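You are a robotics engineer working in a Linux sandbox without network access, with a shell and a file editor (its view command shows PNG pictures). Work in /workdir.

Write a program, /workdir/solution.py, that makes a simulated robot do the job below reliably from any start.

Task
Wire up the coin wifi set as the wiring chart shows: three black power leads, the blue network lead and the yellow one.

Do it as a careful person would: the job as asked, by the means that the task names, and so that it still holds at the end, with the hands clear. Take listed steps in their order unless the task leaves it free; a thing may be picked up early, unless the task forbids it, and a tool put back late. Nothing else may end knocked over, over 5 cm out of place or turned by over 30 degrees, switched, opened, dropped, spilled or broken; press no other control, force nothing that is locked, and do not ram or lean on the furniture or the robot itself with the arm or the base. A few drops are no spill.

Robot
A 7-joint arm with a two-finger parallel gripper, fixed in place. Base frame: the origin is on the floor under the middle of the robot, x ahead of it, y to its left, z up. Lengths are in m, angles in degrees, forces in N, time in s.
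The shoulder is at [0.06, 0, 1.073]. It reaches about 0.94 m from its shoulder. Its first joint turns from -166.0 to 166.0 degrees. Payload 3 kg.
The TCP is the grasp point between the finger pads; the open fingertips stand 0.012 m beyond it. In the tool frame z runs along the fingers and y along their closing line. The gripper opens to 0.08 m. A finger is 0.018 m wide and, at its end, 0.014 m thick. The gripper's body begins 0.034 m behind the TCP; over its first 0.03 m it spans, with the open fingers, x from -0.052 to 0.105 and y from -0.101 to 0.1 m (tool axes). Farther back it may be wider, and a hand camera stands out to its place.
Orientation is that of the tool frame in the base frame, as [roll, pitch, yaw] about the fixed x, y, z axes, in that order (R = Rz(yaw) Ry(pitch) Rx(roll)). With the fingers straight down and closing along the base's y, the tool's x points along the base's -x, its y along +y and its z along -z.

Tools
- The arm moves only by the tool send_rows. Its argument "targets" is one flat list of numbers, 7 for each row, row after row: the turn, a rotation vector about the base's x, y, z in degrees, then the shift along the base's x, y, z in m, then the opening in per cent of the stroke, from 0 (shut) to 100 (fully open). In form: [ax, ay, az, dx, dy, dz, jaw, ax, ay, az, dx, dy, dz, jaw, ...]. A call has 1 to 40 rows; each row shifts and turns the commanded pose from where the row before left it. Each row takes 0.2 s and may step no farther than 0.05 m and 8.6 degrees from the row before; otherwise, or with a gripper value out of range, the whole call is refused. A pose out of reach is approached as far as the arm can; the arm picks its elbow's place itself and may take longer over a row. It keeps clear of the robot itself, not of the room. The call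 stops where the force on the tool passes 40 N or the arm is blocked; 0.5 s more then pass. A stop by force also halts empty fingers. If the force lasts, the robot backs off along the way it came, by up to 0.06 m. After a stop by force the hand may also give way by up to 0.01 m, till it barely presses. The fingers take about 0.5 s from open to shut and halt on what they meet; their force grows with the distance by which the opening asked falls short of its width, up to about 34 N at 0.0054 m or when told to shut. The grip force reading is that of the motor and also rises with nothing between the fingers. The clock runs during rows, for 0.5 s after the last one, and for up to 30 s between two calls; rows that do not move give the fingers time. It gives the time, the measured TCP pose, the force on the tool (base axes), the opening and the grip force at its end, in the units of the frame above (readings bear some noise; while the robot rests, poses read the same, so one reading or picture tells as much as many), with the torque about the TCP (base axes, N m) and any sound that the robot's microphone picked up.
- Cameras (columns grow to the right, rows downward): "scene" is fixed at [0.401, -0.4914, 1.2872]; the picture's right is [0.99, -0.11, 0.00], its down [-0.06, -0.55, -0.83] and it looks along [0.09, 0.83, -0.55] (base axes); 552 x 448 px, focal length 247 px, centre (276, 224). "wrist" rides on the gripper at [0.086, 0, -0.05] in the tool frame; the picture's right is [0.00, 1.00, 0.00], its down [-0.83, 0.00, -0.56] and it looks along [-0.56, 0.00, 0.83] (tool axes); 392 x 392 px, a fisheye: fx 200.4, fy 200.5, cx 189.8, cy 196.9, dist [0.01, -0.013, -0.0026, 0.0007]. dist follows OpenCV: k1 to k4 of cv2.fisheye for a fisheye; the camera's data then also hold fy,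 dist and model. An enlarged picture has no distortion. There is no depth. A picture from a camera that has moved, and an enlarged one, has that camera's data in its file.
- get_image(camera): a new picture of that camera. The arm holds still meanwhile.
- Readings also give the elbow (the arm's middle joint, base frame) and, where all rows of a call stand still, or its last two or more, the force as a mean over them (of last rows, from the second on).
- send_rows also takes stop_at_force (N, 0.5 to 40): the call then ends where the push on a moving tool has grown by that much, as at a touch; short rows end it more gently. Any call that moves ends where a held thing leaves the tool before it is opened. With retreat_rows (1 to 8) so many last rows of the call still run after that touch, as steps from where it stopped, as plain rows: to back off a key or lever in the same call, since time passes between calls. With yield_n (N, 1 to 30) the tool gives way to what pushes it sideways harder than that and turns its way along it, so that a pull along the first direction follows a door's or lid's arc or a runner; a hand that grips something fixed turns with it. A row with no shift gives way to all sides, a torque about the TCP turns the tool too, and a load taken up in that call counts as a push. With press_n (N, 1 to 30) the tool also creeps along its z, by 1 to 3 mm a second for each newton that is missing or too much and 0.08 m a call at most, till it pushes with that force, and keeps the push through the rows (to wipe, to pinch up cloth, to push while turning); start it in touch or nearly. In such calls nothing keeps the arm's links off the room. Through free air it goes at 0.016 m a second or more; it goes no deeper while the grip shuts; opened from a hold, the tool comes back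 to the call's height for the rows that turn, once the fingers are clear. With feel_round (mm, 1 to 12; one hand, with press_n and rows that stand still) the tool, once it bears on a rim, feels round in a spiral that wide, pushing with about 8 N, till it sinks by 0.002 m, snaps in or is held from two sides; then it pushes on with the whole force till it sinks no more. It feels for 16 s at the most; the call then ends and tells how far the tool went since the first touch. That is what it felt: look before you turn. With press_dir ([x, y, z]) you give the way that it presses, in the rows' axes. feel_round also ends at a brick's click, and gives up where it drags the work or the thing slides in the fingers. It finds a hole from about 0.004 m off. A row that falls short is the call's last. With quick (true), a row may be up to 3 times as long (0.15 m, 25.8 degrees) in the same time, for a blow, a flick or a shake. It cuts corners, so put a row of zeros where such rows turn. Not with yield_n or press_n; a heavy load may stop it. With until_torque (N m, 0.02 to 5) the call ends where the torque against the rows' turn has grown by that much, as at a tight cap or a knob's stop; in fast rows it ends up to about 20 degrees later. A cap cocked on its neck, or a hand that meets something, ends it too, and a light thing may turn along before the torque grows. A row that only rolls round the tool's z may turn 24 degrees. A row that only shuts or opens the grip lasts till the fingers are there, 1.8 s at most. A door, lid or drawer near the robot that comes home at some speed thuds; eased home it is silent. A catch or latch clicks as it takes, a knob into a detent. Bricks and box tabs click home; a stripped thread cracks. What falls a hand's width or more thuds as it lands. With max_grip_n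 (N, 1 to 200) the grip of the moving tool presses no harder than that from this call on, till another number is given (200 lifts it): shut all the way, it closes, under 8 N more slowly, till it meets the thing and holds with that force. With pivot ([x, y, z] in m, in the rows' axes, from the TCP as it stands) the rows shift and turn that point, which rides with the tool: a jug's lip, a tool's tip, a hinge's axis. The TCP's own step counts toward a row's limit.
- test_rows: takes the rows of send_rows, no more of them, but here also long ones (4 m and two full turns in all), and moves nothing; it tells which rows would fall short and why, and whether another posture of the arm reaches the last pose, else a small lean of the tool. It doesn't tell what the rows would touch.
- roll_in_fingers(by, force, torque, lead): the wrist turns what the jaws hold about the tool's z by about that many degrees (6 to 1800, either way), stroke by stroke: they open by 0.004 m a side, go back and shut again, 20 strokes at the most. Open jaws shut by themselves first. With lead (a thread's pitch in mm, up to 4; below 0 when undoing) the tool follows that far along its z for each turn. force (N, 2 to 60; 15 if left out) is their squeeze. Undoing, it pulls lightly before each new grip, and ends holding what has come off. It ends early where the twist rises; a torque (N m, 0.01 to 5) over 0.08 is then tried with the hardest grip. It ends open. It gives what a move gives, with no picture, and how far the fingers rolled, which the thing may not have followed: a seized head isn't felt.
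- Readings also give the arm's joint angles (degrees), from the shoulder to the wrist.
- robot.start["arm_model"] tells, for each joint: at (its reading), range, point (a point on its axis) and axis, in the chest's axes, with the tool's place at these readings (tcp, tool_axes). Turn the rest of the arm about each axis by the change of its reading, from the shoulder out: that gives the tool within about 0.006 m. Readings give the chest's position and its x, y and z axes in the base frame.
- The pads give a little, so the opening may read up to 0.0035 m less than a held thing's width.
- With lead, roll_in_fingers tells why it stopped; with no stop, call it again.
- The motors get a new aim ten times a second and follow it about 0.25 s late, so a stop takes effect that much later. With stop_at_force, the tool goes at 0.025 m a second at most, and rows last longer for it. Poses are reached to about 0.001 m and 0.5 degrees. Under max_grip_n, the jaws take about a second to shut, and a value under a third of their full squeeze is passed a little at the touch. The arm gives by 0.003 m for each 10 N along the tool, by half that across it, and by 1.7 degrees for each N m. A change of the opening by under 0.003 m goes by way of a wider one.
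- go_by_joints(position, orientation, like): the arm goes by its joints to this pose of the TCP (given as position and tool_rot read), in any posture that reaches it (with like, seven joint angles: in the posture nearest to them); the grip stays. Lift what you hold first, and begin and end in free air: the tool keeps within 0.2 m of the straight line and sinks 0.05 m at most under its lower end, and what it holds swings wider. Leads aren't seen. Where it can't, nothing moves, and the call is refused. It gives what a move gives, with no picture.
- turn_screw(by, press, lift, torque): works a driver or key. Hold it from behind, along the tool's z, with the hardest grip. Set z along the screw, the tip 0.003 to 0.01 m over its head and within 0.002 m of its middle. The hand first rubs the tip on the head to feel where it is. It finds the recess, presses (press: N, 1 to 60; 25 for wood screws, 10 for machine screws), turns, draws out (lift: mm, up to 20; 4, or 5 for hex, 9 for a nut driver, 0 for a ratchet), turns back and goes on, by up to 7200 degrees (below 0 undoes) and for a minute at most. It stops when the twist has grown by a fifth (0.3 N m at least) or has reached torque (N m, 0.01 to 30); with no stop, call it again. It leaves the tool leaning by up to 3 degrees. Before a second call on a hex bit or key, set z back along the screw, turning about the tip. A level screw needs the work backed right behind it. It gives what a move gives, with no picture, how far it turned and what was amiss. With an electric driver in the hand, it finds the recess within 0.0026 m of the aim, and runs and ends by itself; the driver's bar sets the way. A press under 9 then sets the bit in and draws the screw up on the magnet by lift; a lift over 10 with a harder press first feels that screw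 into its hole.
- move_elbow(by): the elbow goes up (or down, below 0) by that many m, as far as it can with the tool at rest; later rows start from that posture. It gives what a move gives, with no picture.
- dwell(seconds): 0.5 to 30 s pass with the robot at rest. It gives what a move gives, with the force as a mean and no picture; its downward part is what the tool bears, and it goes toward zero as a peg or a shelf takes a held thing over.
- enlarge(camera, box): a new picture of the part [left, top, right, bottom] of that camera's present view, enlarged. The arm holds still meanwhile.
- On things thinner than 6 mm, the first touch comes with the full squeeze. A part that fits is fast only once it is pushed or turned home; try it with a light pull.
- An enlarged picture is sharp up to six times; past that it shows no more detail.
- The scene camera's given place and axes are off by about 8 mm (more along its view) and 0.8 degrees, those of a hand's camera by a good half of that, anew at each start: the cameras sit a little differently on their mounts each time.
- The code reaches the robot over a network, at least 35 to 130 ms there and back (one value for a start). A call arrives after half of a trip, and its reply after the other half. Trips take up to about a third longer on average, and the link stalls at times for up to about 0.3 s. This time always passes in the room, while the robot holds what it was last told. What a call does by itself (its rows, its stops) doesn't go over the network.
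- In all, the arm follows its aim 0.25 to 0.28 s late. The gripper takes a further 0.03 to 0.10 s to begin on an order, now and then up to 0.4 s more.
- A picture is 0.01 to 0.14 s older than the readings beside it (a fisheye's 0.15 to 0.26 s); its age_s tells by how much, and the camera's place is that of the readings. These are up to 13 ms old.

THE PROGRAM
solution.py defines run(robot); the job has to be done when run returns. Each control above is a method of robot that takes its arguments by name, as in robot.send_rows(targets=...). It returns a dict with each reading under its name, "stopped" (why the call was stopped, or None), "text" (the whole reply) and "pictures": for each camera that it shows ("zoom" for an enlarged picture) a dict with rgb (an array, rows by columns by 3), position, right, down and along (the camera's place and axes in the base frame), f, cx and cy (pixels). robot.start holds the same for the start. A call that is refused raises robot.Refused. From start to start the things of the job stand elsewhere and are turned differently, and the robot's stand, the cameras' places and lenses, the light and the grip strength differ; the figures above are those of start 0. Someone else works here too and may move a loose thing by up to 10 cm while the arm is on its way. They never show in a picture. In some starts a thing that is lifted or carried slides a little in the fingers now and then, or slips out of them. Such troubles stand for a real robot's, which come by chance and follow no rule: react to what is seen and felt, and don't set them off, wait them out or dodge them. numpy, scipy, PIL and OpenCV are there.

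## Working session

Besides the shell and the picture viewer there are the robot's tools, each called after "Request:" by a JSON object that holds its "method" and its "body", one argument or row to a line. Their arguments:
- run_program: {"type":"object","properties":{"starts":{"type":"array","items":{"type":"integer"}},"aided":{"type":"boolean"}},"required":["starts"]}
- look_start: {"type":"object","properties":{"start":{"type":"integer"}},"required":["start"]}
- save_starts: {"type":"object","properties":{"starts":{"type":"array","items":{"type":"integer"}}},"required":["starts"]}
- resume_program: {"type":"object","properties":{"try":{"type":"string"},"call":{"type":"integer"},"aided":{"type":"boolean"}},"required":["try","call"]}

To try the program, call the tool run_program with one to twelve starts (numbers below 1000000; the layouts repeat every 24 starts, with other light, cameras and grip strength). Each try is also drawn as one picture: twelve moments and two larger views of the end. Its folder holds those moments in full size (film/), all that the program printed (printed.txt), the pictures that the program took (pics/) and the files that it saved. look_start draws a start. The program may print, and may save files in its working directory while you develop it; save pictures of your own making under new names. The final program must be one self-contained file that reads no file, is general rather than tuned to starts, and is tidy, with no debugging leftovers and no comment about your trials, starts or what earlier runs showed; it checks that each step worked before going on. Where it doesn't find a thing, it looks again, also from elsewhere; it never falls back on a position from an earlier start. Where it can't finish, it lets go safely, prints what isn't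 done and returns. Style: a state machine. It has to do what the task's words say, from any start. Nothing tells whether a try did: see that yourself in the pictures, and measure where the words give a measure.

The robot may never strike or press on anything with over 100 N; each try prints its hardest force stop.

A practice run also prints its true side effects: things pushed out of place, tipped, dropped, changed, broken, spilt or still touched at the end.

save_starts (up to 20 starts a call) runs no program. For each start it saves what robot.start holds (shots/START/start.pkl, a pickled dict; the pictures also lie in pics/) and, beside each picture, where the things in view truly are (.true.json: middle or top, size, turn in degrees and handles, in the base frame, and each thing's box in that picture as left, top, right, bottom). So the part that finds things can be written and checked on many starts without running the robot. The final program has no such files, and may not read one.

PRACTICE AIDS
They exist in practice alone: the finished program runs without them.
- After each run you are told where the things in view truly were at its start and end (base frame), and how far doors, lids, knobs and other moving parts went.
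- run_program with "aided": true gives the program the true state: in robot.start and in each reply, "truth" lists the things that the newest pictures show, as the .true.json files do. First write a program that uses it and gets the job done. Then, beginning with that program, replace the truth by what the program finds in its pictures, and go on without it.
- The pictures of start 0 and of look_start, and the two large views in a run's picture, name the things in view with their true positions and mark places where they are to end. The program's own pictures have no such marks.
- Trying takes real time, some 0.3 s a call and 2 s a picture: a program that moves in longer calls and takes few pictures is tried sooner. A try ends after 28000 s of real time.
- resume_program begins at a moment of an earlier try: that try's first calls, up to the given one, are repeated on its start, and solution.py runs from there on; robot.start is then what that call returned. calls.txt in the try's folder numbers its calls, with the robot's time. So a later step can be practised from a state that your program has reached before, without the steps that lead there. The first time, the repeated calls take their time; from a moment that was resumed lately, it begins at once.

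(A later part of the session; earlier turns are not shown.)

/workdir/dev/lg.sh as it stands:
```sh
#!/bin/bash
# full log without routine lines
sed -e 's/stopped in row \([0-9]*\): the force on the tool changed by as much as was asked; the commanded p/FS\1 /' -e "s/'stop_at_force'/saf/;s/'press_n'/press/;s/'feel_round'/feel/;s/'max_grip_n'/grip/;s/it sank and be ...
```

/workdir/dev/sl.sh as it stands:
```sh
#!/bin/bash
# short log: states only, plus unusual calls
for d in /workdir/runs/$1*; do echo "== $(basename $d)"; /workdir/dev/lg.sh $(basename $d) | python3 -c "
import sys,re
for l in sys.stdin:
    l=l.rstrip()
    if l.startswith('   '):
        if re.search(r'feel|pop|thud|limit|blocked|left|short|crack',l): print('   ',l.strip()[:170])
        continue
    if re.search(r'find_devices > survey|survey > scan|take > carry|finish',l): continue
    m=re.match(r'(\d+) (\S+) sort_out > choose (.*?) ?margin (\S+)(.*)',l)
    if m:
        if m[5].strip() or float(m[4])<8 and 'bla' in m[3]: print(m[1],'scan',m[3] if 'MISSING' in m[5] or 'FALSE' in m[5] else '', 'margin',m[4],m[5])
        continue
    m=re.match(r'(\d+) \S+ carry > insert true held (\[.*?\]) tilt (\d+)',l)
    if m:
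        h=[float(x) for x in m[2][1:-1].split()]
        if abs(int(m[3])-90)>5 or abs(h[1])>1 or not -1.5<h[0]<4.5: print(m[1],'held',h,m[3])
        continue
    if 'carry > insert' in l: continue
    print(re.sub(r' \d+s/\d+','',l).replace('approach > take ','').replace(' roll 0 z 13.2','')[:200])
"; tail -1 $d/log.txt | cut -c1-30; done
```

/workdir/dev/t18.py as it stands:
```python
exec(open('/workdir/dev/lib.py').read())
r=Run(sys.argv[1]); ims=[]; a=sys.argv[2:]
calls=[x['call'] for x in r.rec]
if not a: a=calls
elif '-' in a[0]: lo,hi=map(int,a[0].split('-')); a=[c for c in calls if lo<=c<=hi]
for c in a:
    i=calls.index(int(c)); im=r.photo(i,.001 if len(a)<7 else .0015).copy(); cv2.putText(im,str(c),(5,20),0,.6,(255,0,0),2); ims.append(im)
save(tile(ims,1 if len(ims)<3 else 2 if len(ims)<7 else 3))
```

Request:
{"method": "run_program", "body": {
  "starts": [25,41,30,31,32,33],
  "aided": true
}}

```text
start 25: the program ran to its end; ended at 862 s after 641 calls; force stops 0; side effects: none; picture: runs/019_start25/film.png
truly, at the start (base frame, m): power lead middle [0.255, 0.695, 0.743]; power plug middle [0.364, 0.576, 0.746], turned -130.0 degrees; power plug middle [0.39, 0.606, 0.746], turned -130.0 degrees; power lead middle [0.581, 0.304, 0.742]; power plug middle [0.443, 0.389, 0.746], turned 51.0 degrees; power plug middle [0.468, 0.42, 0.746], turned 51.0 degrees; power lead middle [0.149, 0.658, 0.742]; power plug middle [0.257, 0.538, 0.746], turned -131.0 degrees; power plug middle [0.283, 0.569, 0.746], turned -131.0 degrees; blue network lead middle [0.33, 0.607, 0.742]; blue network plug middle [0.44, 0.493, 0.746], turned -129.0 degrees; blue network plug middle [0.465, 0.524, 0.746], turned -129.0 degrees; yellow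 network lead middle [0.611, 0.403, 0.743]; yellow network plug middle [0.505, 0.444, 0.746], turned 59.0 degrees; yellow network plug middle [0.526, 0.478, 0.746], turned 59.0 degrees
truly, at the end (base frame, m): power lead middle [0.347, 0.662, 0.764]; power plug middle [0.377, 0.677, 0.766], turned 130.0 degrees; power plug middle [0.527, 0.526, 0.765], turned 124.0 degrees; power lead middle [0.515, 0.41, 0.747]; power plug middle [0.414, 0.641, 0.765], turned -44.0 degrees; power plug middle [0.738, 0.317, 0.766], turned -46.0 degrees; power lead middle [0.269, 0.602, 0.751]; power plug middle [0.257, 0.797, 0.765], turned -35.0 degrees; power plug middle [0.45, 0.606, 0.766], turned -45.0 degrees; blue network lead middle [0.448, 0.549, 0.767]; blue network plug middle [0.299, 0.758, 0.766], turned 139.0 degrees; blue network plug middle [0.573, 0.479, 0.766], turned 142.0 degrees; yellow network lead middle [0.641, 0.335, 0.758]; yellow network plug middle [0.7, 0.358, 0.766], turned -45.0 degrees; yellow network plug middle [0.617, 0.441, 0.766], turned -46.0 degrees
plugged 10 tries [2, 3, 5, 6, 2]

start 41: the program ran to its end; ended at 623 s after 451 calls; force stops 0; side effects: none; picture: runs/019_start41/film.png
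truly, at the start (base frame, m): power lead middle [0.212, 0.665, 0.742]; power plug middle [0.355, 0.59, 0.746], turned -110.0 degrees; power plug middle [0.369, 0.628, 0.746], turned -110.0 degrees; power lead middle [0.569, 0.346, 0.743]; power plug middle [0.407, 0.386, 0.746], turned 65.0 degrees; power plug middle [0.43, 0.414, 0.746], turned 77.0 degrees; power lead middle [0.12, 0.601, 0.742]; power plug middle [0.232, 0.484, 0.746], turned -129.0 degrees; power plug middle [0.257, 0.515, 0.746], turned -129.0 degrees; blue network lead middle [0.322, 0.631, 0.746]; blue network plug middle [0.354, 0.478, 0.746], turned -158.0 degrees; blue network plug middle [0.391, 0.492, 0.746], turned -158.0 degrees; yellow network lead middle [0.56, 0.378, 0.745]; yellow network plug middle [0.48, 0.454, 0.746], turned 32.0 degrees; yellow network plug middle [0.507, 0.481, 0.746], turned 34.0 degrees
truly, at the end (base frame, m): power lead middle [0.265, 0.471, 0.68]; power plug middle [0.379, 0.676, 0.766], turned -45.0 degrees; power lead middle [0.529, 0.411, 0.755]; power plug middle [0.738, 0.317, 0.766], turned -46.0 degrees; power plug middle [0.415, 0.641, 0.766], turned -45.0 degrees; power lead middle [0.252, 0.598, 0.75]; power plug middle [0.45, 0.605, 0.766], turned -45.0 degrees; power plug middle [0.256, 0.798, 0.766], turned -41.0 degrees; blue network lead middle [0.322, 0.631, 0.743]; blue network plug middle [0.355, 0.478, 0.746], turned -158.0 degrees; blue network plug middle [0.39, 0.493, 0.746], turned -157.0 degrees; yellow network lead middle [0.547, 0.384, 0.756]; yellow network plug middle [0.485, 0.477, 0.747], turned -109.0 degrees; yellow network plug middle [0.518, 0.489, 0.748], turned 99.0 degrees
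STUCK
plugged 5 tries [2, 2, 6, 0, 0]

start 30: the program ran to its end; ended at 695 s after 552 calls; force stops 0; side effects: none; picture: runs/019_start30/film.png
truly, at the start (base frame, m): power lead middle [0.329, 0.663, 0.742]; power plug middle [0.409, 0.533, 0.746], turned -157.0 degrees; power plug middle [0.446, 0.548, 0.746], turned -157.0 degrees; power lead middle [0.653, 0.274, 0.742]; power plug middle [0.526, 0.373, 0.746], turned 45.0 degrees; power plug middle [0.554, 0.401, 0.746], turned 45.0 degrees; power lead middle [0.218, 0.54, 0.742]; power plug middle [0.309, 0.414, 0.746], turned -149.0 degrees; power plug middle [0.344, 0.435, 0.746], turned -149.0 degrees; blue network lead middle [0.205, 0.664, 0.742]; blue network plug middle [0.288, 0.528, 0.746], turned -141.0 degrees; blue network plug middle [0.319, 0.553, 0.746], turned -141.0 degrees; yellow network lead middle [0.602, 0.407, 0.743]; yellow network plug middle [0.508, 0.472, 0.746], turned 45.0 degrees; yellow network plug middle [0.536, 0.5, 0.746], turned 45.0 degrees
truly, at the end (base frame, m): power lead middle [0.354, 0.523, 0.748]; power plug middle [0.379, 0.676, 0.765], turned -45.0 degrees; power plug middle [0.531, 0.524, 0.766], turned -46.0 degrees; power lead middle [0.506, 0.413, 0.749]; power plug middle [0.414, 0.641, 0.766], turned -45.0 degrees; power plug middle [0.738, 0.317, 0.765], turned -45.0 degrees; power lead middle [0.257, 0.595, 0.749]; power plug middle [0.449, 0.606, 0.765], turned -45.0 degrees; power plug middle [0.255, 0.8, 0.765], turned -45.0 degrees; blue network lead middle [0.36, 0.541, 0.754]; blue network plug middle [0.574, 0.483, 0.766], turned -45.0 degrees; blue network plug middle [0.299, 0.759, 0.766], turned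 -44.0 degrees; yellow network lead middle [0.58, 0.325, 0.751]; yellow network plug middle [0.617, 0.441, 0.766], turned -45.0 degrees; yellow network plug middle [0.7, 0.358, 0.766], turned -45.0 degrees
plugged 10 tries [2, 2, 3, 4, 2]

start 31: the program ran to its end; ended at 707 s after 509 calls; force stops 0; side effects: none; picture: runs/019_start31/film.png
truly, at the start (base frame, m): power lead middle [0.143, 0.647, 0.744]; power plug middle [0.243, 0.526, 0.746], turned -143.0 degrees; power plug middle [0.275, 0.55, 0.746], turned -143.0 degrees; power lead middle [0.377, 0.293, 0.744]; power plug middle [0.221, 0.351, 0.746], turned 58.0 degrees; power plug middle [0.244, 0.372, 0.746], turned 69.0 degrees; power lead middle [-0.047, 0.552, 0.742]; power plug middle [0.067, 0.438, 0.746], turned -128.0 degrees; power plug middle [0.092, 0.47, 0.746], turned -128.0 degrees; blue network lead middle [0.118, 0.609, 0.742]; blue network plug middle [0.188, 0.467, 0.746], turned -146.0 degrees; blue network plug middle [0.222, 0.489, 0.746], turned -146.0 degrees; yellow network lead middle [0.343, 0.332, 0.743]; yellow network plug middle [0.276, 0.421, 0.746], turned 22.0 degrees; yellow network plug middle [0.312, 0.446, 0.746], turned 29.0 degrees
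truly, at the end (base frame, m): power lead middle [0.068, 0.46, 0.675]; power plug middle [0.202, 0.641, 0.765], turned -45.0 degrees; power lead middle [0.336, 0.372, 0.765]; power plug middle [0.237, 0.606, 0.766], turned 135.0 degrees; power plug middle [0.561, 0.282, 0.766], turned -45.0 degrees; power lead middle [0.209, 0.388, 0.747]; power plug middle [0.273, 0.57, 0.766], turned -45.0 degrees; power plug middle [0.364, 0.236, 0.746], turned -131.0 degrees; blue network lead middle [0.118, 0.609, 0.742]; blue network plug middle [0.188, 0.467, 0.746], turned -147.0 degrees; blue network plug middle [0.222, 0.489, 0.746], turned -148.0 degrees; yellow network lead middle [0.342, 0.333, 0.743]; yellow network plug middle [0.275, 0.421, 0.746], turned 22.0 degrees; yellow network plug middle [0.312, 0.446, 0.746], turned 29.0 degrees
STUCK
plugged 4 tries [2, 5, 5, 0, 0]

start 32: the program ran to its end; ended at 936 s after 646 calls; force stops 0; side effects: none; picture: runs/019_start32/film.png
truly, at the start (base frame, m): power lead middle [0.56, 0.326, 0.742]; power plug middle [0.523, 0.169, 0.746], turned 174.0 degrees; power plug middle [0.563, 0.165, 0.746], turned 174.0 degrees; power lead middle [0.53, -0.206, 0.742]; power plug middle [0.436, -0.074, 0.746], turned 30.0 degrees; power plug middle [0.459, -0.062, 0.746], turned 29.0 degrees; power lead middle [0.488, 0.179, 0.745]; power plug middle [0.407, 0.042, 0.746], turned 158.0 degrees; power plug middle [0.445, 0.027, 0.746], turned 158.0 degrees; blue network lead middle [0.399, 0.317, 0.742]; blue network plug middle [0.418, 0.16, 0.746], turned -166.0 degrees; blue network plug middle [0.457, 0.169, 0.746], turned -166.0 degrees; yellow network lead middle [0.539, -0.079,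 0.743]; yellow network plug middle [0.513, 0.031, 0.746], turned 4.0 degrees; yellow network plug middle [0.553, 0.035, 0.746], turned 3.0 degrees
truly, at the end (base frame, m): power lead middle [0.46, 0.276, 0.749]; power plug middle [0.317, 0.513, 0.746], turned 27.0 degrees; power plug middle [0.596, 0.11, 0.767], turned -89.0 degrees; power lead middle [0.509, -0.075, 0.755]; power plug middle [0.596, 0.16, 0.766], turned 91.0 degrees; power plug middle [0.596, -0.298, 0.766], turned -90.0 degrees; power lead middle [0.465, 0.07, 0.757]; power plug middle [0.596, -0.005, 0.766], turned -91.0 degrees; power plug middle [0.596, 0.21, 0.766], turned -90.0 degrees; blue network lead middle [0.405, 0.315, 0.742]; blue network plug middle [0.42, 0.159, 0.746], turned -167.0 degrees; blue network plug middle [0.465, 0.165, 0.746], turned -172.0 degrees; yellow network lead middle [0.539, -0.079, 0.743]; yellow network plug middle [0.513, 0.031, 0.746], turned 4.0 degrees; yellow network plug middle [0.553, 0.035, 0.746], turned 3.0 degrees
STUCK
plugged 5 tries [4, 6, 8, 0, 0]

start 33: the program ran to its end; ended at 835 s after 573 calls; force stops 0; side effects: none; picture: runs/019_start33/film.png
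truly, at the start (base frame, m): power lead middle [0.162, 0.632, 0.742]; power plug middle [0.279, 0.521, 0.746], turned -126.0 degrees; power plug middle [0.302, 0.553, 0.746], turned -127.0 degrees; power lead middle [0.384, 0.203, 0.742]; power plug middle [0.299, 0.34, 0.746], turned 25.0 degrees; power plug middle [0.335, 0.357, 0.746], turned 25.0 degrees; power lead middle [0.108, 0.498, 0.742]; power plug middle [0.193, 0.36, 0.746], turned -141.0 degrees; power plug middle [0.224, 0.385, 0.746], turned -141.0 degrees; blue network lead middle [0.256, 0.587, 0.744]; blue network plug middle [0.286, 0.437, 0.746], turned -162.0 degrees; blue network plug middle [0.324, 0.45, 0.746], turned -162.0 degrees; yellow network lead middle [0.475, 0.313, 0.743]; yellow network plug middle [0.398, 0.396, 0.746], turned 33.0 degrees; yellow network plug middle [0.431, 0.417, 0.746], turned 33.0 degrees
truly, at the end (base frame, m): power lead middle [0.179, 0.572, 0.749]; power plug middle [0.149, 0.765, 0.766], turned -45.0 degrees; power plug middle [0.344, 0.57, 0.766], turned -45.0 degrees; power lead middle [0.401, 0.373, 0.749]; power plug middle [0.309, 0.605, 0.766], turned -45.0 degrees; power plug middle [0.632, 0.282, 0.765], turned -45.0 degrees; power lead middle [0.233, 0.469, 0.748]; power plug middle [0.425, 0.489, 0.765], turned -45.0 degrees; power plug middle [0.273, 0.641, 0.766], turned -45.0 degrees; blue network lead middle [0.259, 0.502, 0.755]; blue network plug middle [0.193, 0.723, 0.766], turned 135.0 degrees; blue network plug middle [0.469, 0.447, 0.766], turned 135.0 degrees; yellow network lead middle [0.474, 0.29, 0.751]; yellow network plug middle [0.511, 0.405, 0.766], turned -45.0 degrees; yellow network plug middle [0.594, 0.322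, 0.766], turned -45.0 degrees
plugged 10 tries [2, 3, 2, 4, 2]
```

```bash
cd /workdir; dev/sl.sh 019_start41; python3 dev/t18.py 019_start41
```

```text
== 019_start41
48 bla(-199,50,111|0.63) -> aerial 24 V cost 0.1 
91 pinch > shift bla(-91,231,-66|0.70) s 84 at [-136.1  333.4] gap 0.0036
97 shift > scan to bla(-180,300,-83|-1.55) at [-192.5  407.5]
114 bla(-192,292,-81|0.65) -> hub 5 V cost 0.8 
124 take > hoist gap 0.0106 held [ 1.9  0.  -7.9]
133 hoist > carry landing bla(-170,-130,-103|-1.82)
161 scan bla(-162,54,125|0.60) bla(-214,248,-83|0.60) bla(-254,244,-78|0.59) blu(-135,139,-112|0.97) blu(-171,154,-113|0.95) yel(-100,45,76|0.96) yel(-62,44,79|0.96)  margin 25.0  RAISED [([-309.4, 186.5, -290.1], 5)] MISSING
165 bla(-162,54,124|0.60) -> hub 24 V cost 0.1 
199 scan bla(-214,248,-83|0.62) bla(-254,244,-78|0.60) blu(-135,139,-113|0.98) blu(-170,154,-113|0.95) yel(-48,42,53|0.86) yel(-80,57,86|0.84)  margin 25.0  SIDE [[-80.3, 57.8], [-47.7, 43.7]] RAISED [([-309.4, 186.5, -290.1], 5)] MISSING
203 bla(-215,248,-82|0.62) -> modem 9 V cost 0.8  PITCH 13 roll 0 z 14.9
222 held [4.8, -0.6, -9.7] 90
241 scan bla(-254,248,-83|0.57) blu(-135,139,-113|0.97) blu(-170,154,-113|0.95) yel(-48,42,53|0.86) yel(-80,56,86|0.82)  margin 25.0  SIDE [[-80.3, 57.8], [-47.7, 43.7]] RAISED [([-309.4, 186.5, -290.1], 5)] MISSING
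245 bla(-255,248,-83|0.57) -> hub 9 V cost 0.1 
279 scan blu(-134,139,-112|0.97) blu(-170,154,-113|0.95) yel(-48,42,53|0.88) yel(-79,57,88|0.83)  margin 4.0  SIDE [[-79.6, 58.5], [-47.7, 43.7]] RAISED [([-309.4, 186.5, -290.1], 5)] MISSING
279 choose > scan
292 scan blu(-170,154,-113|0.96) blu(-134,139,-112|0.93) yel(-48,42,52|0.91) yel(-79,55,88|0.82)  margin 4.0  SIDE [[-79.6, 58.5], [-47.7, 43.7]] RAISED [([-309.4, 186.5, -290.1], 5)] MISSING
304 pinch > shift bla(-18,471,0|0.00) s 51 at [-86.2 440.9] gap 0.0036
309 shift > scan to bla(-240,560,91|-1.87) at [-89.7 439.8]
322 scan blu(-135,139,-113|0.98) blu(-170,154,-113|0.95) yel(-48,42,53|0.86) yel(-80,56,88|0.82)  margin 4.0  SIDE [[-79.6, 58.5], [-47.7, 43.7]] RAISED [([-309.4, 186.5, -290.1], 5)] MISSING
322 choose > scan
335 scan blu(-171,154,-113|0.95) blu(-135,139,-112|0.94) yel(-48,42,52|0.92) yel(-80,55,88|0.81)  margin 4.0  SIDE [[-79.6, 58.5], [-47.7, 43.7]] RAISED [([-309.4, 186.5, -290.1], 5)] MISSING
347 pinch > shift bla(-19,466,0|0.00) s 69 at [-102.8  429.3] gap 0.0036
352 shift > scan to bla(-150,460,50|-1.79) at [-108.6  427.5]
365 scan blu(-135,139,-112|0.98) blu(-170,153,-113|0.95) yel(-48,42,53|0.86) yel(-79,56,88|0.84)  margin 4.0  SIDE [[-79.6, 58.5], [-47.7, 43.7]] RAISED [([-309.4, 186.5, -290.1], 5)] MISSING
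365 choose > scan
378 scan blu(-171,154,-113|0.96) blu(-135,139,-112|0.94) yel(-49,42,52|0.91) yel(-80,55,88|0.82)  margin 4.0  SIDE [[-79.6, 58.5], [-47.7, 43.7]] RAISED [([-309.4, 186.5, -290.1], 5)] MISSING
390 pinch > shift bla(-21,465,0|0.00) s 87 at [-119.6  417.6] gap 0.0037
395 shift > scan to bla(-150,460,49|-1.73) at [-124.2  414.9]
408 scan blu(-135,139,-113|0.98) blu(-170,154,-113|0.95) yel(-48,42,53|0.88) yel(-79,56,88|0.83)  margin 4.0  SIDE [[-79.6, 58.5], [-47.7, 43.7]] RAISED [([-309.4, 186.5, -290.1], 5)] MISSING
408 choose > scan
421 scan blu(-170,154,-112|0.96) blu(-134,139,-112|0.94) yel(-48,42,52|0.92) yel(-79,56,88|0.82)  margin 4.0  SIDE [[-79.6, 58.5], [-47.7, 43.7]] RAISED [([-309.4, 186.5, -290.1], 5)] MISSING
433 pinch > shift bla(-23,464,0|0.00) s 105 at [-136.6  406.2] gap 0.0034
438 shift > scan to bla(-240,560,84|-1.60) at [-142.7  401.9]
451 sort_out > None blu(-134,139,-112|0.97) blu(-170,153,-113|0.95) yel(-48,42,53|0.87) yel(-79,56,88|0.82)  margin 4.0 SIDE [[-79.6, 58.5], [-47.7, 43.7]] RAISED [([-309.4, 186.5, -290.1], 5)] MISSIN
451 621s/812 sort_out > None b
```

View /workdir/v/a.png

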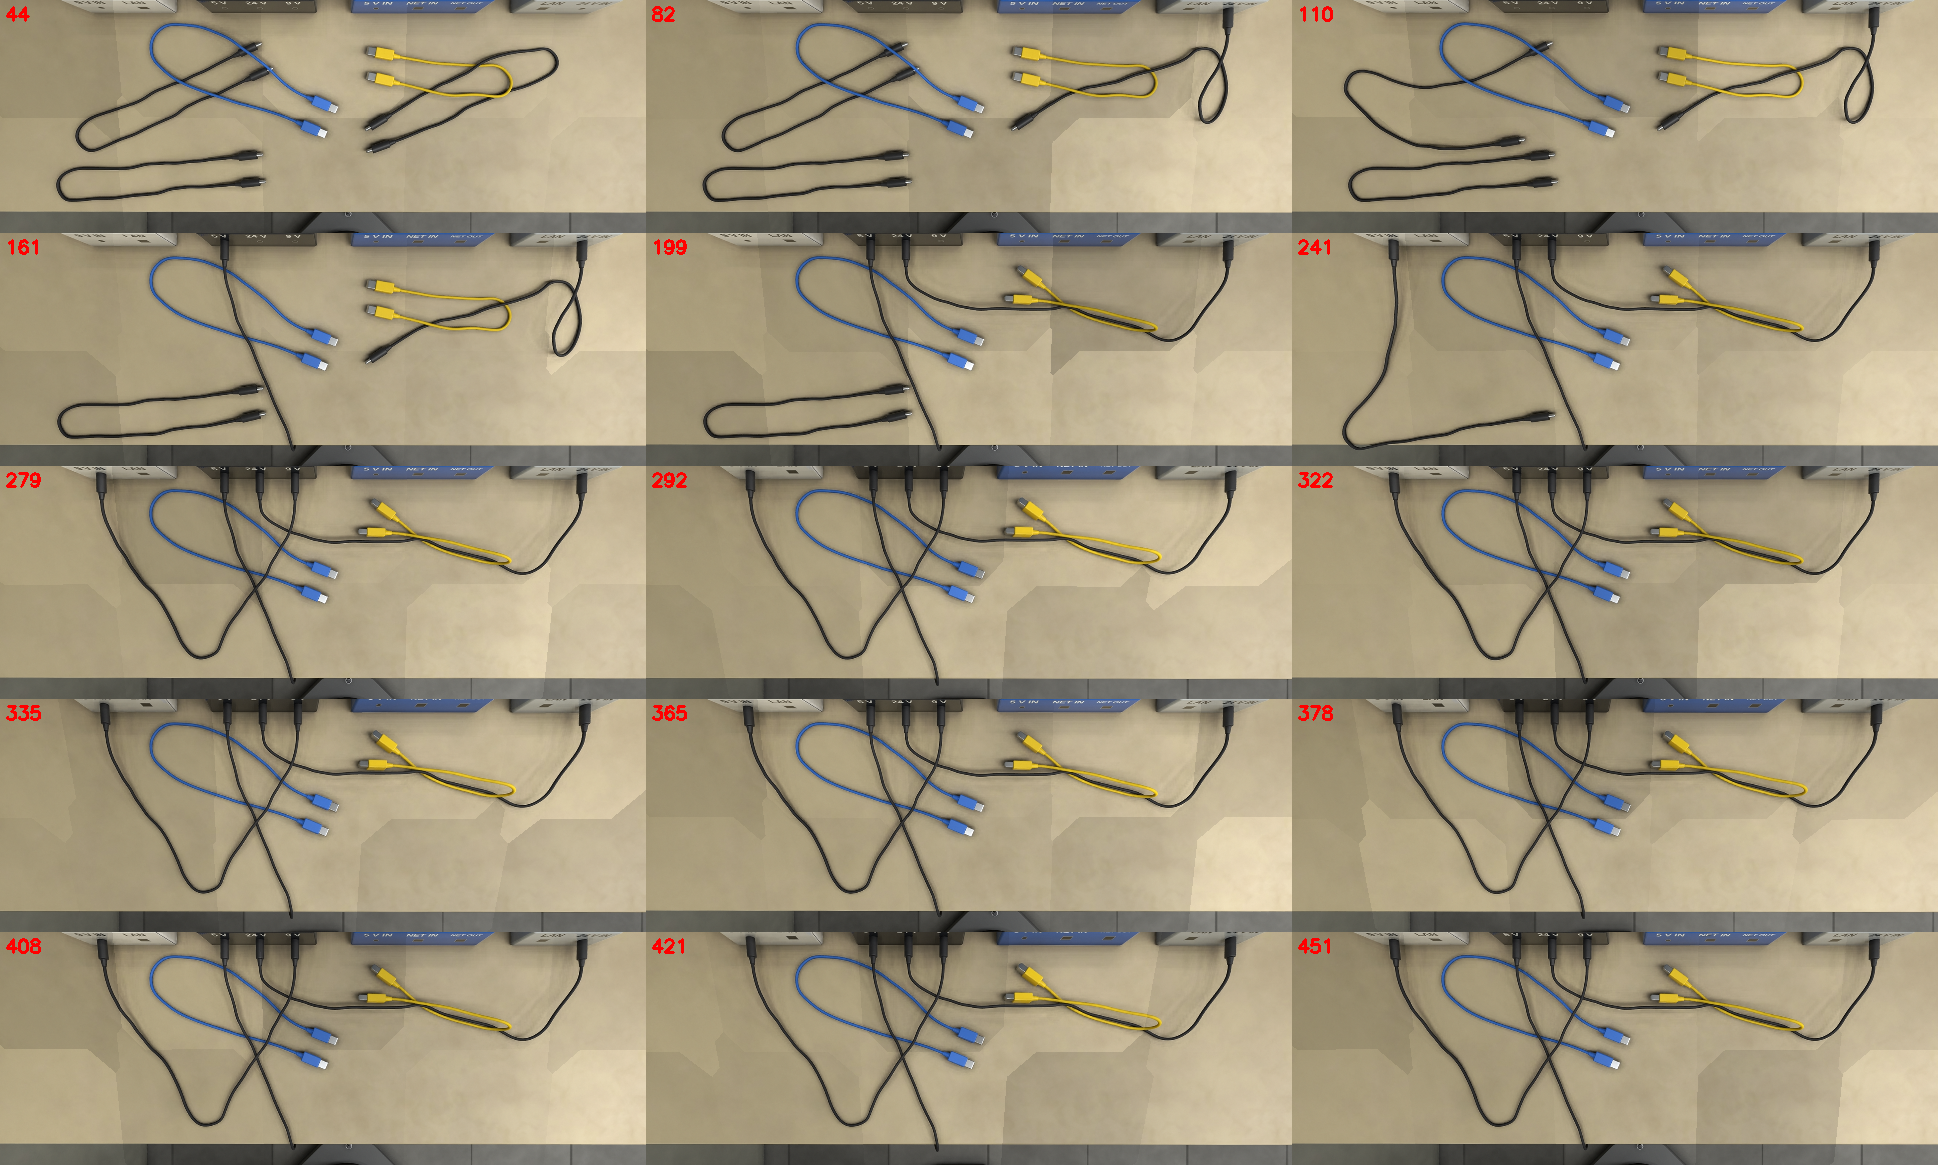

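```bash
cd /workdir && dev/lg.sh 019_start41 | sed -n '/^124/,/^133/p' | cut -c1-200; sed -n '125,134p' runs/019_start41/calls.txt | cut -c1-250; dev/sl.sh 019_start31 | cut -c1-170; python3 dev/t18.py 019_start31 0-460
```

```text
124 176s/226 take > hoist gap 0.0106 held [ 1.9  0.  -7.9]
       127 send {saf: 5} [-179.5  294.5  614.2] F [ 0.5 -0.1 -0.2] 0.0106  
133 223s/304 hoist > carry landing bla(-170,-130,-103|-1.82)
125 180.5 s send_rows
126 182.2 s send_rows
127 202.1 s send_rows
128 207.0 s send_rows
129 210.3 s send_rows
130 212.0 s dwell
131 216.7 s send_rows
132 221.3 s send_rows
133 222.6 s send_rows
134 225.7 s send_rows
== 019_start31
    1 send {} [-169.5  450.4 1056.2] F [-0.6  0.2  0.4] 0.0802 stopped in row 2: the arm was blocked (arm near the robot's body); the commanded pose is n
48 bla(-65,165,-98|0.71) -> hub 5 V cost 2.9  roll 8 z 16.4
58 take > hoist gap 0.0107 held [  1.9   0.  -11.1]
65 hoist > carry landing bla(-240,120,-136|-3.24)
90 scan bla(-205,56,104|0.59) bla(-174,55,115|0.56) bla(-212,233,-84|0.54) bla(-249,229,-76|0.53) blu(-107,156,-103|0.96) blu(-146,164,-101|0.95) yel(-75,58,74|0.96) yel(
94 bla(-174,55,114|0.56) -> aerial 24 V cost 1.0 
114 held [7.3, -0.1, -8.5] 89
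133 scan bla(-212,233,-84|0.55) bla(-220,41,103|0.54) bla(-249,228,-76|0.52) blu(-107,155,-103|0.96) blu(-146,164,-102|0.94) yel(-75,57,74|0.95) yel(-119,65,67|0.95)  mar
141 pinch > shift bla(-212,233,-84|0.55) s 18 at [-217.8  277.8] gap 0.0038
147 shift > scan to bla(-200,180,-82|-0.85) at [-205.9  221.1]
160 scan bla(-201,176,-83|0.65) bla(-220,42,103|0.52) bla(-253,229,-77|0.52) blu(-107,156,-103|0.96) blu(-146,164,-101|0.95) yel(-118,65,67|0.95) yel(-75,58,73|0.95)  mar
164 bla(-200,176,-84|0.65) -> modem 9 V cost 0.1 
202 scan bla(-220,42,103|0.54) bla(-255,228,-76|0.53) blu(-107,156,-102|0.97) blu(-146,164,-102|0.95) yel(-75,58,74|0.96) yel(-119,65,68|0.94)  margin 5.6  RAISED [([-298
213 pinch > shift bla(-255,228,-76|0.53) s 18 at [-266.1  272.2] gap 0.004
219 shift > scan to bla(-180,310,-39|-0.94) at [-212.4  336.7]
233 scan bla(-178,305,-39|0.59) bla(-220,41,103|0.54) blu(-146,163,-101|0.95) blu(-107,156,-103|0.95) yel(-75,57,73|0.95) yel(-118,65,67|0.95)  margin 25.0  RAISED [([-29
237 bla(-177,306,-40|0.59) -> hub 9 V cost 0.1 
271 scan bla(-220,42,103|0.54) blu(-107,156,-103|0.96) blu(-146,164,-101|0.95) yel(-75,58,74|0.95) yel(-118,65,67|0.94)  margin 4.0  RAISED [([-298.1, 233.5, -300.6], 5)]
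275 bla(-220,42,103|0.54) -> hub 24 V cost 0.1 
312 scan blu(-146,163,-101|0.95) blu(-107,156,-104|0.80) yel(-75,57,74|0.96) yel(-118,66,67|0.62)  margin 4.0  RAISED [([-298.1, 233.5, -300.6], 5)] MISSING
312 choose > scan
325 scan blu(-106,156,-101|0.96) blu(-146,164,-101|0.94) yel(-75,57,73|0.91) yel(-118,66,66|0.62)  margin 2.4  RAISED [([-298.1, 233.5, -300.6], 5)] MISSING
337 pinch > shift bla(-14,471,0|0.00) s 99 at [-124.3  420.6] gap 0.0038
342 shift > scan to bla(-130,490,51|-1.38) at [-132.   416.8]
355 scan blu(-146,163,-101|0.95) blu(-107,156,-104|0.79) yel(-75,57,74|0.95) yel(-118,66,67|0.62)  margin 2.4  RAISED [([-298.1, 233.5, -300.6], 5)] MISSING
355 choose > scan
368 scan blu(-107,155,-101|0.97) blu(-146,163,-101|0.93) yel(-75,57,73|0.91) yel(-118,66,67|0.62)  margin 0.6  RAISED [([-298.1, 233.5, -300.6], 5)] MISSING
379 pinch > shift bla(-15,469,0|0.00) s 117 at [-140.1  405.2] gap 0.0037
384 shift > scan to bla(-130,490,54|-1.29) at [-145.7  400.9]
397 scan blu(-146,163,-101|0.93) blu(-107,156,-104|0.79) yel(-75,57,74|0.95) yel(-118,66,67|0.62)  margin 0.6  RAISED [([-298.1, 233.5, -300.6], 5)] MISSING
397 choose > scan
410 scan blu(-107,156,-102|0.96) blu(-146,164,-101|0.93) yel(-75,57,73|0.91) yel(-118,66,67|0.61)  margin 1.4  RAISED [([-298.1, 233.5, -300.6], 5)] MISSING
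410 choose > unplug
    418 send {} [-50.5 449.9  31.7] F [ 0.2  0.2 -0.7] 0.0109  pop
418 unplug > lay_down
423 lay_down > scan to bla(-130,470,7|-1.19) at [-130.3  469.6]
436 scan bla(-124,473,33|0.58) blu(-146,163,-101|0.96) blu(-107,156,-104|0.79) yel(-75,57,74|0.95) yel(-118,66,67|0.63)  margin 0.9  MISPAIRED RAISED [([-298.1, 233.5, -3
440 bla(-124,474,32|0.58) -> timer 5 V cost 0.1 
    462 send {press: 18, feel: 4} [-16.5  60.5  33. ] F [-1.6 -0.4 -0.5] 0.011 stopped in row 10: sank  snap
480 scan blu(-107,156,-103|0.96) blu(-146,164,-101|0.65) yel(-75,57,74|0.78) yel(-119,64,67|0.78)  margin 6.6  RAISED [([-298.1, 233.5, -300.6], 5)] MISSING
480 choose > unplug
    490 send {} [-50.4  59.5  31.1] F [-0.8  0.4 -0.2] 0.0114  pop
490 unplug > lay_down
496 lay_down > scan to bla(-190,-160,-64|-1.48) at [-190.4 -160.5]
509 sort_out > None bla(-185,-125,-87|0.50) blu(-107,156,-103|0.75) blu(-146,164,-101|0.66) yel(-75,57,73|0.95) yel(-118,66,67|0.62)  margin 9.9 RAISED [([-298.1, 233.5, 
509 706s/857 sort_out > None b
```

View /workdir/v/a.png

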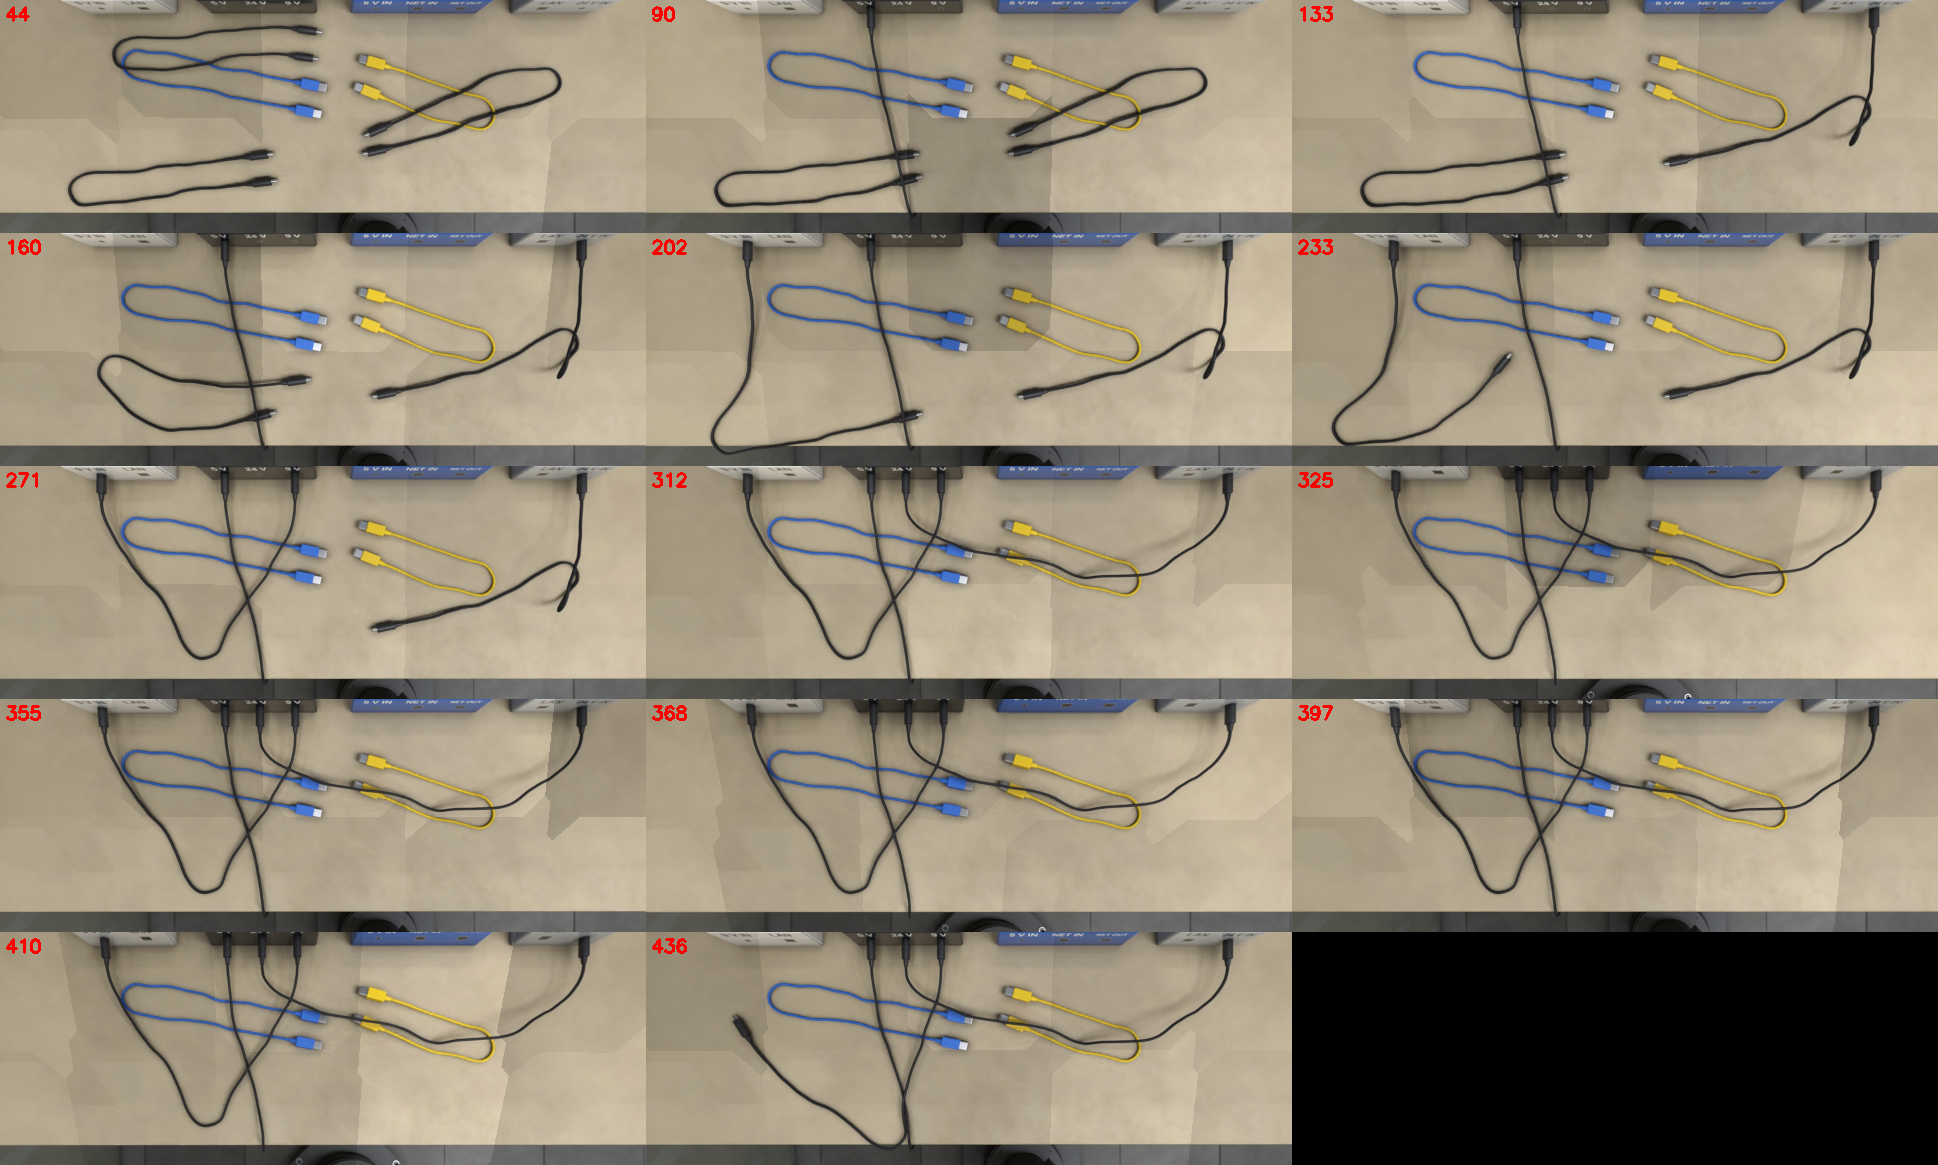

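```bash
cd /workdir && dev/sl.sh 019_start32 | sed 's/scan .* margin/scan margin/' | cut -c1-150; python3 dev/t18.py 019_start32
```

```text
== 019_start32
48 pinch > choose bla(-173,-9,121|0.64) s 18 at [-149.7  -49.4] gap 0.014
60 pinch > shift bla(-149,2,121|0.56) s 18 at [-127.7  -36.4] gap 0.0033
66 shift > scan to bla(-210,-60,146|-0.36) at [-175.   -83.9]
83 bla(-46,230,-96|0.72) -> hub 9 V cost 3.3  roll 8 z 16.1
93 take > hoist gap 0.0108 held [ 1.4  0.  -9.8]
101 hoist > carry landing bla(-220,560,110|-0.69)
129 scan margin 8.6  MISSING
133 bla(-165,93,-112|0.69) -> hub 5 V cost 0.1 
172 scan margin 0.0  MISSING
172 choose > unplug
    179 send {} [-50.4 176.5  31.9] F [0.1 0.5 0.6] 0.0109  pop
179 unplug > lay_down
184 lay_down > scan to bla(-130,380,51|-1.31) at [-129.9  380.2]
198 scan margin 1.3  FALSE ['bla(-151,286,-132|0.39)'] RAISED [([-141.0, 370.8, 12.4], 59)] MISSING
203 bla(-213,-57,147|0.58) -> aerial 24 V cost 0.1 
239 scan margin 2.3  FALSE ['bla(-151,286,-132|0.39)'] RAISED [([-141.0, 370.8, 12.4], 59)] MISSING
243 bla(-183,-28,109|0.50) -> hub 24 V cost 0.1 
283 scan margin 3.7  FALSE ['bla(-151,287,-132|0.39)'] RAISED [([-141.0, 370.8, 12.4], 59)] MISSING
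295 pinch > shift bla(-151,287,-132|0.39) s 18 at [-120.8  321.7] gap 0.0037
301 shift > scan to bla(-130,180,-134|-1.52) at [-98.2 209.7]
315 scan margin 0.1  FALSE ['bla(-107,262,-124|0.67)', 'bla(-17,359,36|0.60)', 'bla(-52,341,-142|0.57)'] RAISED [([-82.0, 293.9, 16.4], 47), ([-136.9,
319 pinch > choose bla(-17,359,36|0.60) s 123 at [-129.3  276.8] gap 0.0141
323 pinch > choose bla(-17,359,36|0.60) s 174 at [-179.1  287.6] gap 0.0141
323 choose > unplug
    333 send {} [-50.6 274.4  31.3] F [ 0.6  0.3 -0.7] 0.0111  pop
333 unplug > hoist
341 hoist > carry landing bla(-200,-120,-107|-1.71)
    355 send {} [-95.1 121.  366.9] F [-0.1  0.7 -1. ] 0.0801  thud
368 scan margin 16.3  MISSING
368 choose > unplug
    375 send {} [-50.3 275.8  32.1] F [-0.6  0.3 -0.4] 0.0105  pop
375 unplug > hoist
383 hoist > carry landing bla(-210,-120,-108|-0.73)
412 scan margin 25.0  MISSING
416 bla(-204,-190,-105|0.59) -> timer 5 V cost 0.1 
    438 send {press: 18, feel: 4} [-16.3  61.1  32.8] F [0.1 0.7 0.7] 0.0107 stopped in row 10: sank  snap
456 scan margin 25.0  MISSING
456 choose > scan
469 scan margin 25.0  MISSING
473 bla(-236,254,13|0.71) -> hub 9 V cost 0.1 
483 take > hoist gap 0.0106 held [ 2.   0.  -6.9]
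491 hoist > carry landing bla(-220,560,110|-0.69)
519 scan margin 4.0  MISSING
519 choose > scan
533 scan margin 4.0  FALSE ['bla(-287,569,-66|0.35)']
537 approach > scan bla(-287,569,-66|0.35) -> modem 9 V cost 0.5 
551 scan margin 4.0  MISSING
551 choose > scan
565 scan margin 4.0  FALSE ['bla(-287,570,-66|0.35)']
569 approach > scan bla(-287,570,-66|0.35) -> modem 9 V cost 4.7 
583 scan margin 4.0  MISSING
583 choose > scan
597 scan margin 3.0  MISSING
601 pinch > choose bla(-5,-264,0|0.00) s 69 at [ -87.7 -223.5] gap 0.0144
601 choose > scan
614 scan margin 3.0  FALSE ['bla(-287,570,-66|0.35)']
618 approach > scan bla(-287,570,-66|0.35) -> modem 9 V cost 8.9 
632 scan margin 2.4  MISSING
632 choose > scan
646 sort_out > None blu(-145,231,-81|0.96) blu(-189,226,-77|0.95) yel(-56,98,93|0.95) yel(-96,93,94|0.93)  margin 2.4 MISSING
646 935s/1373 sort_out > None 
```

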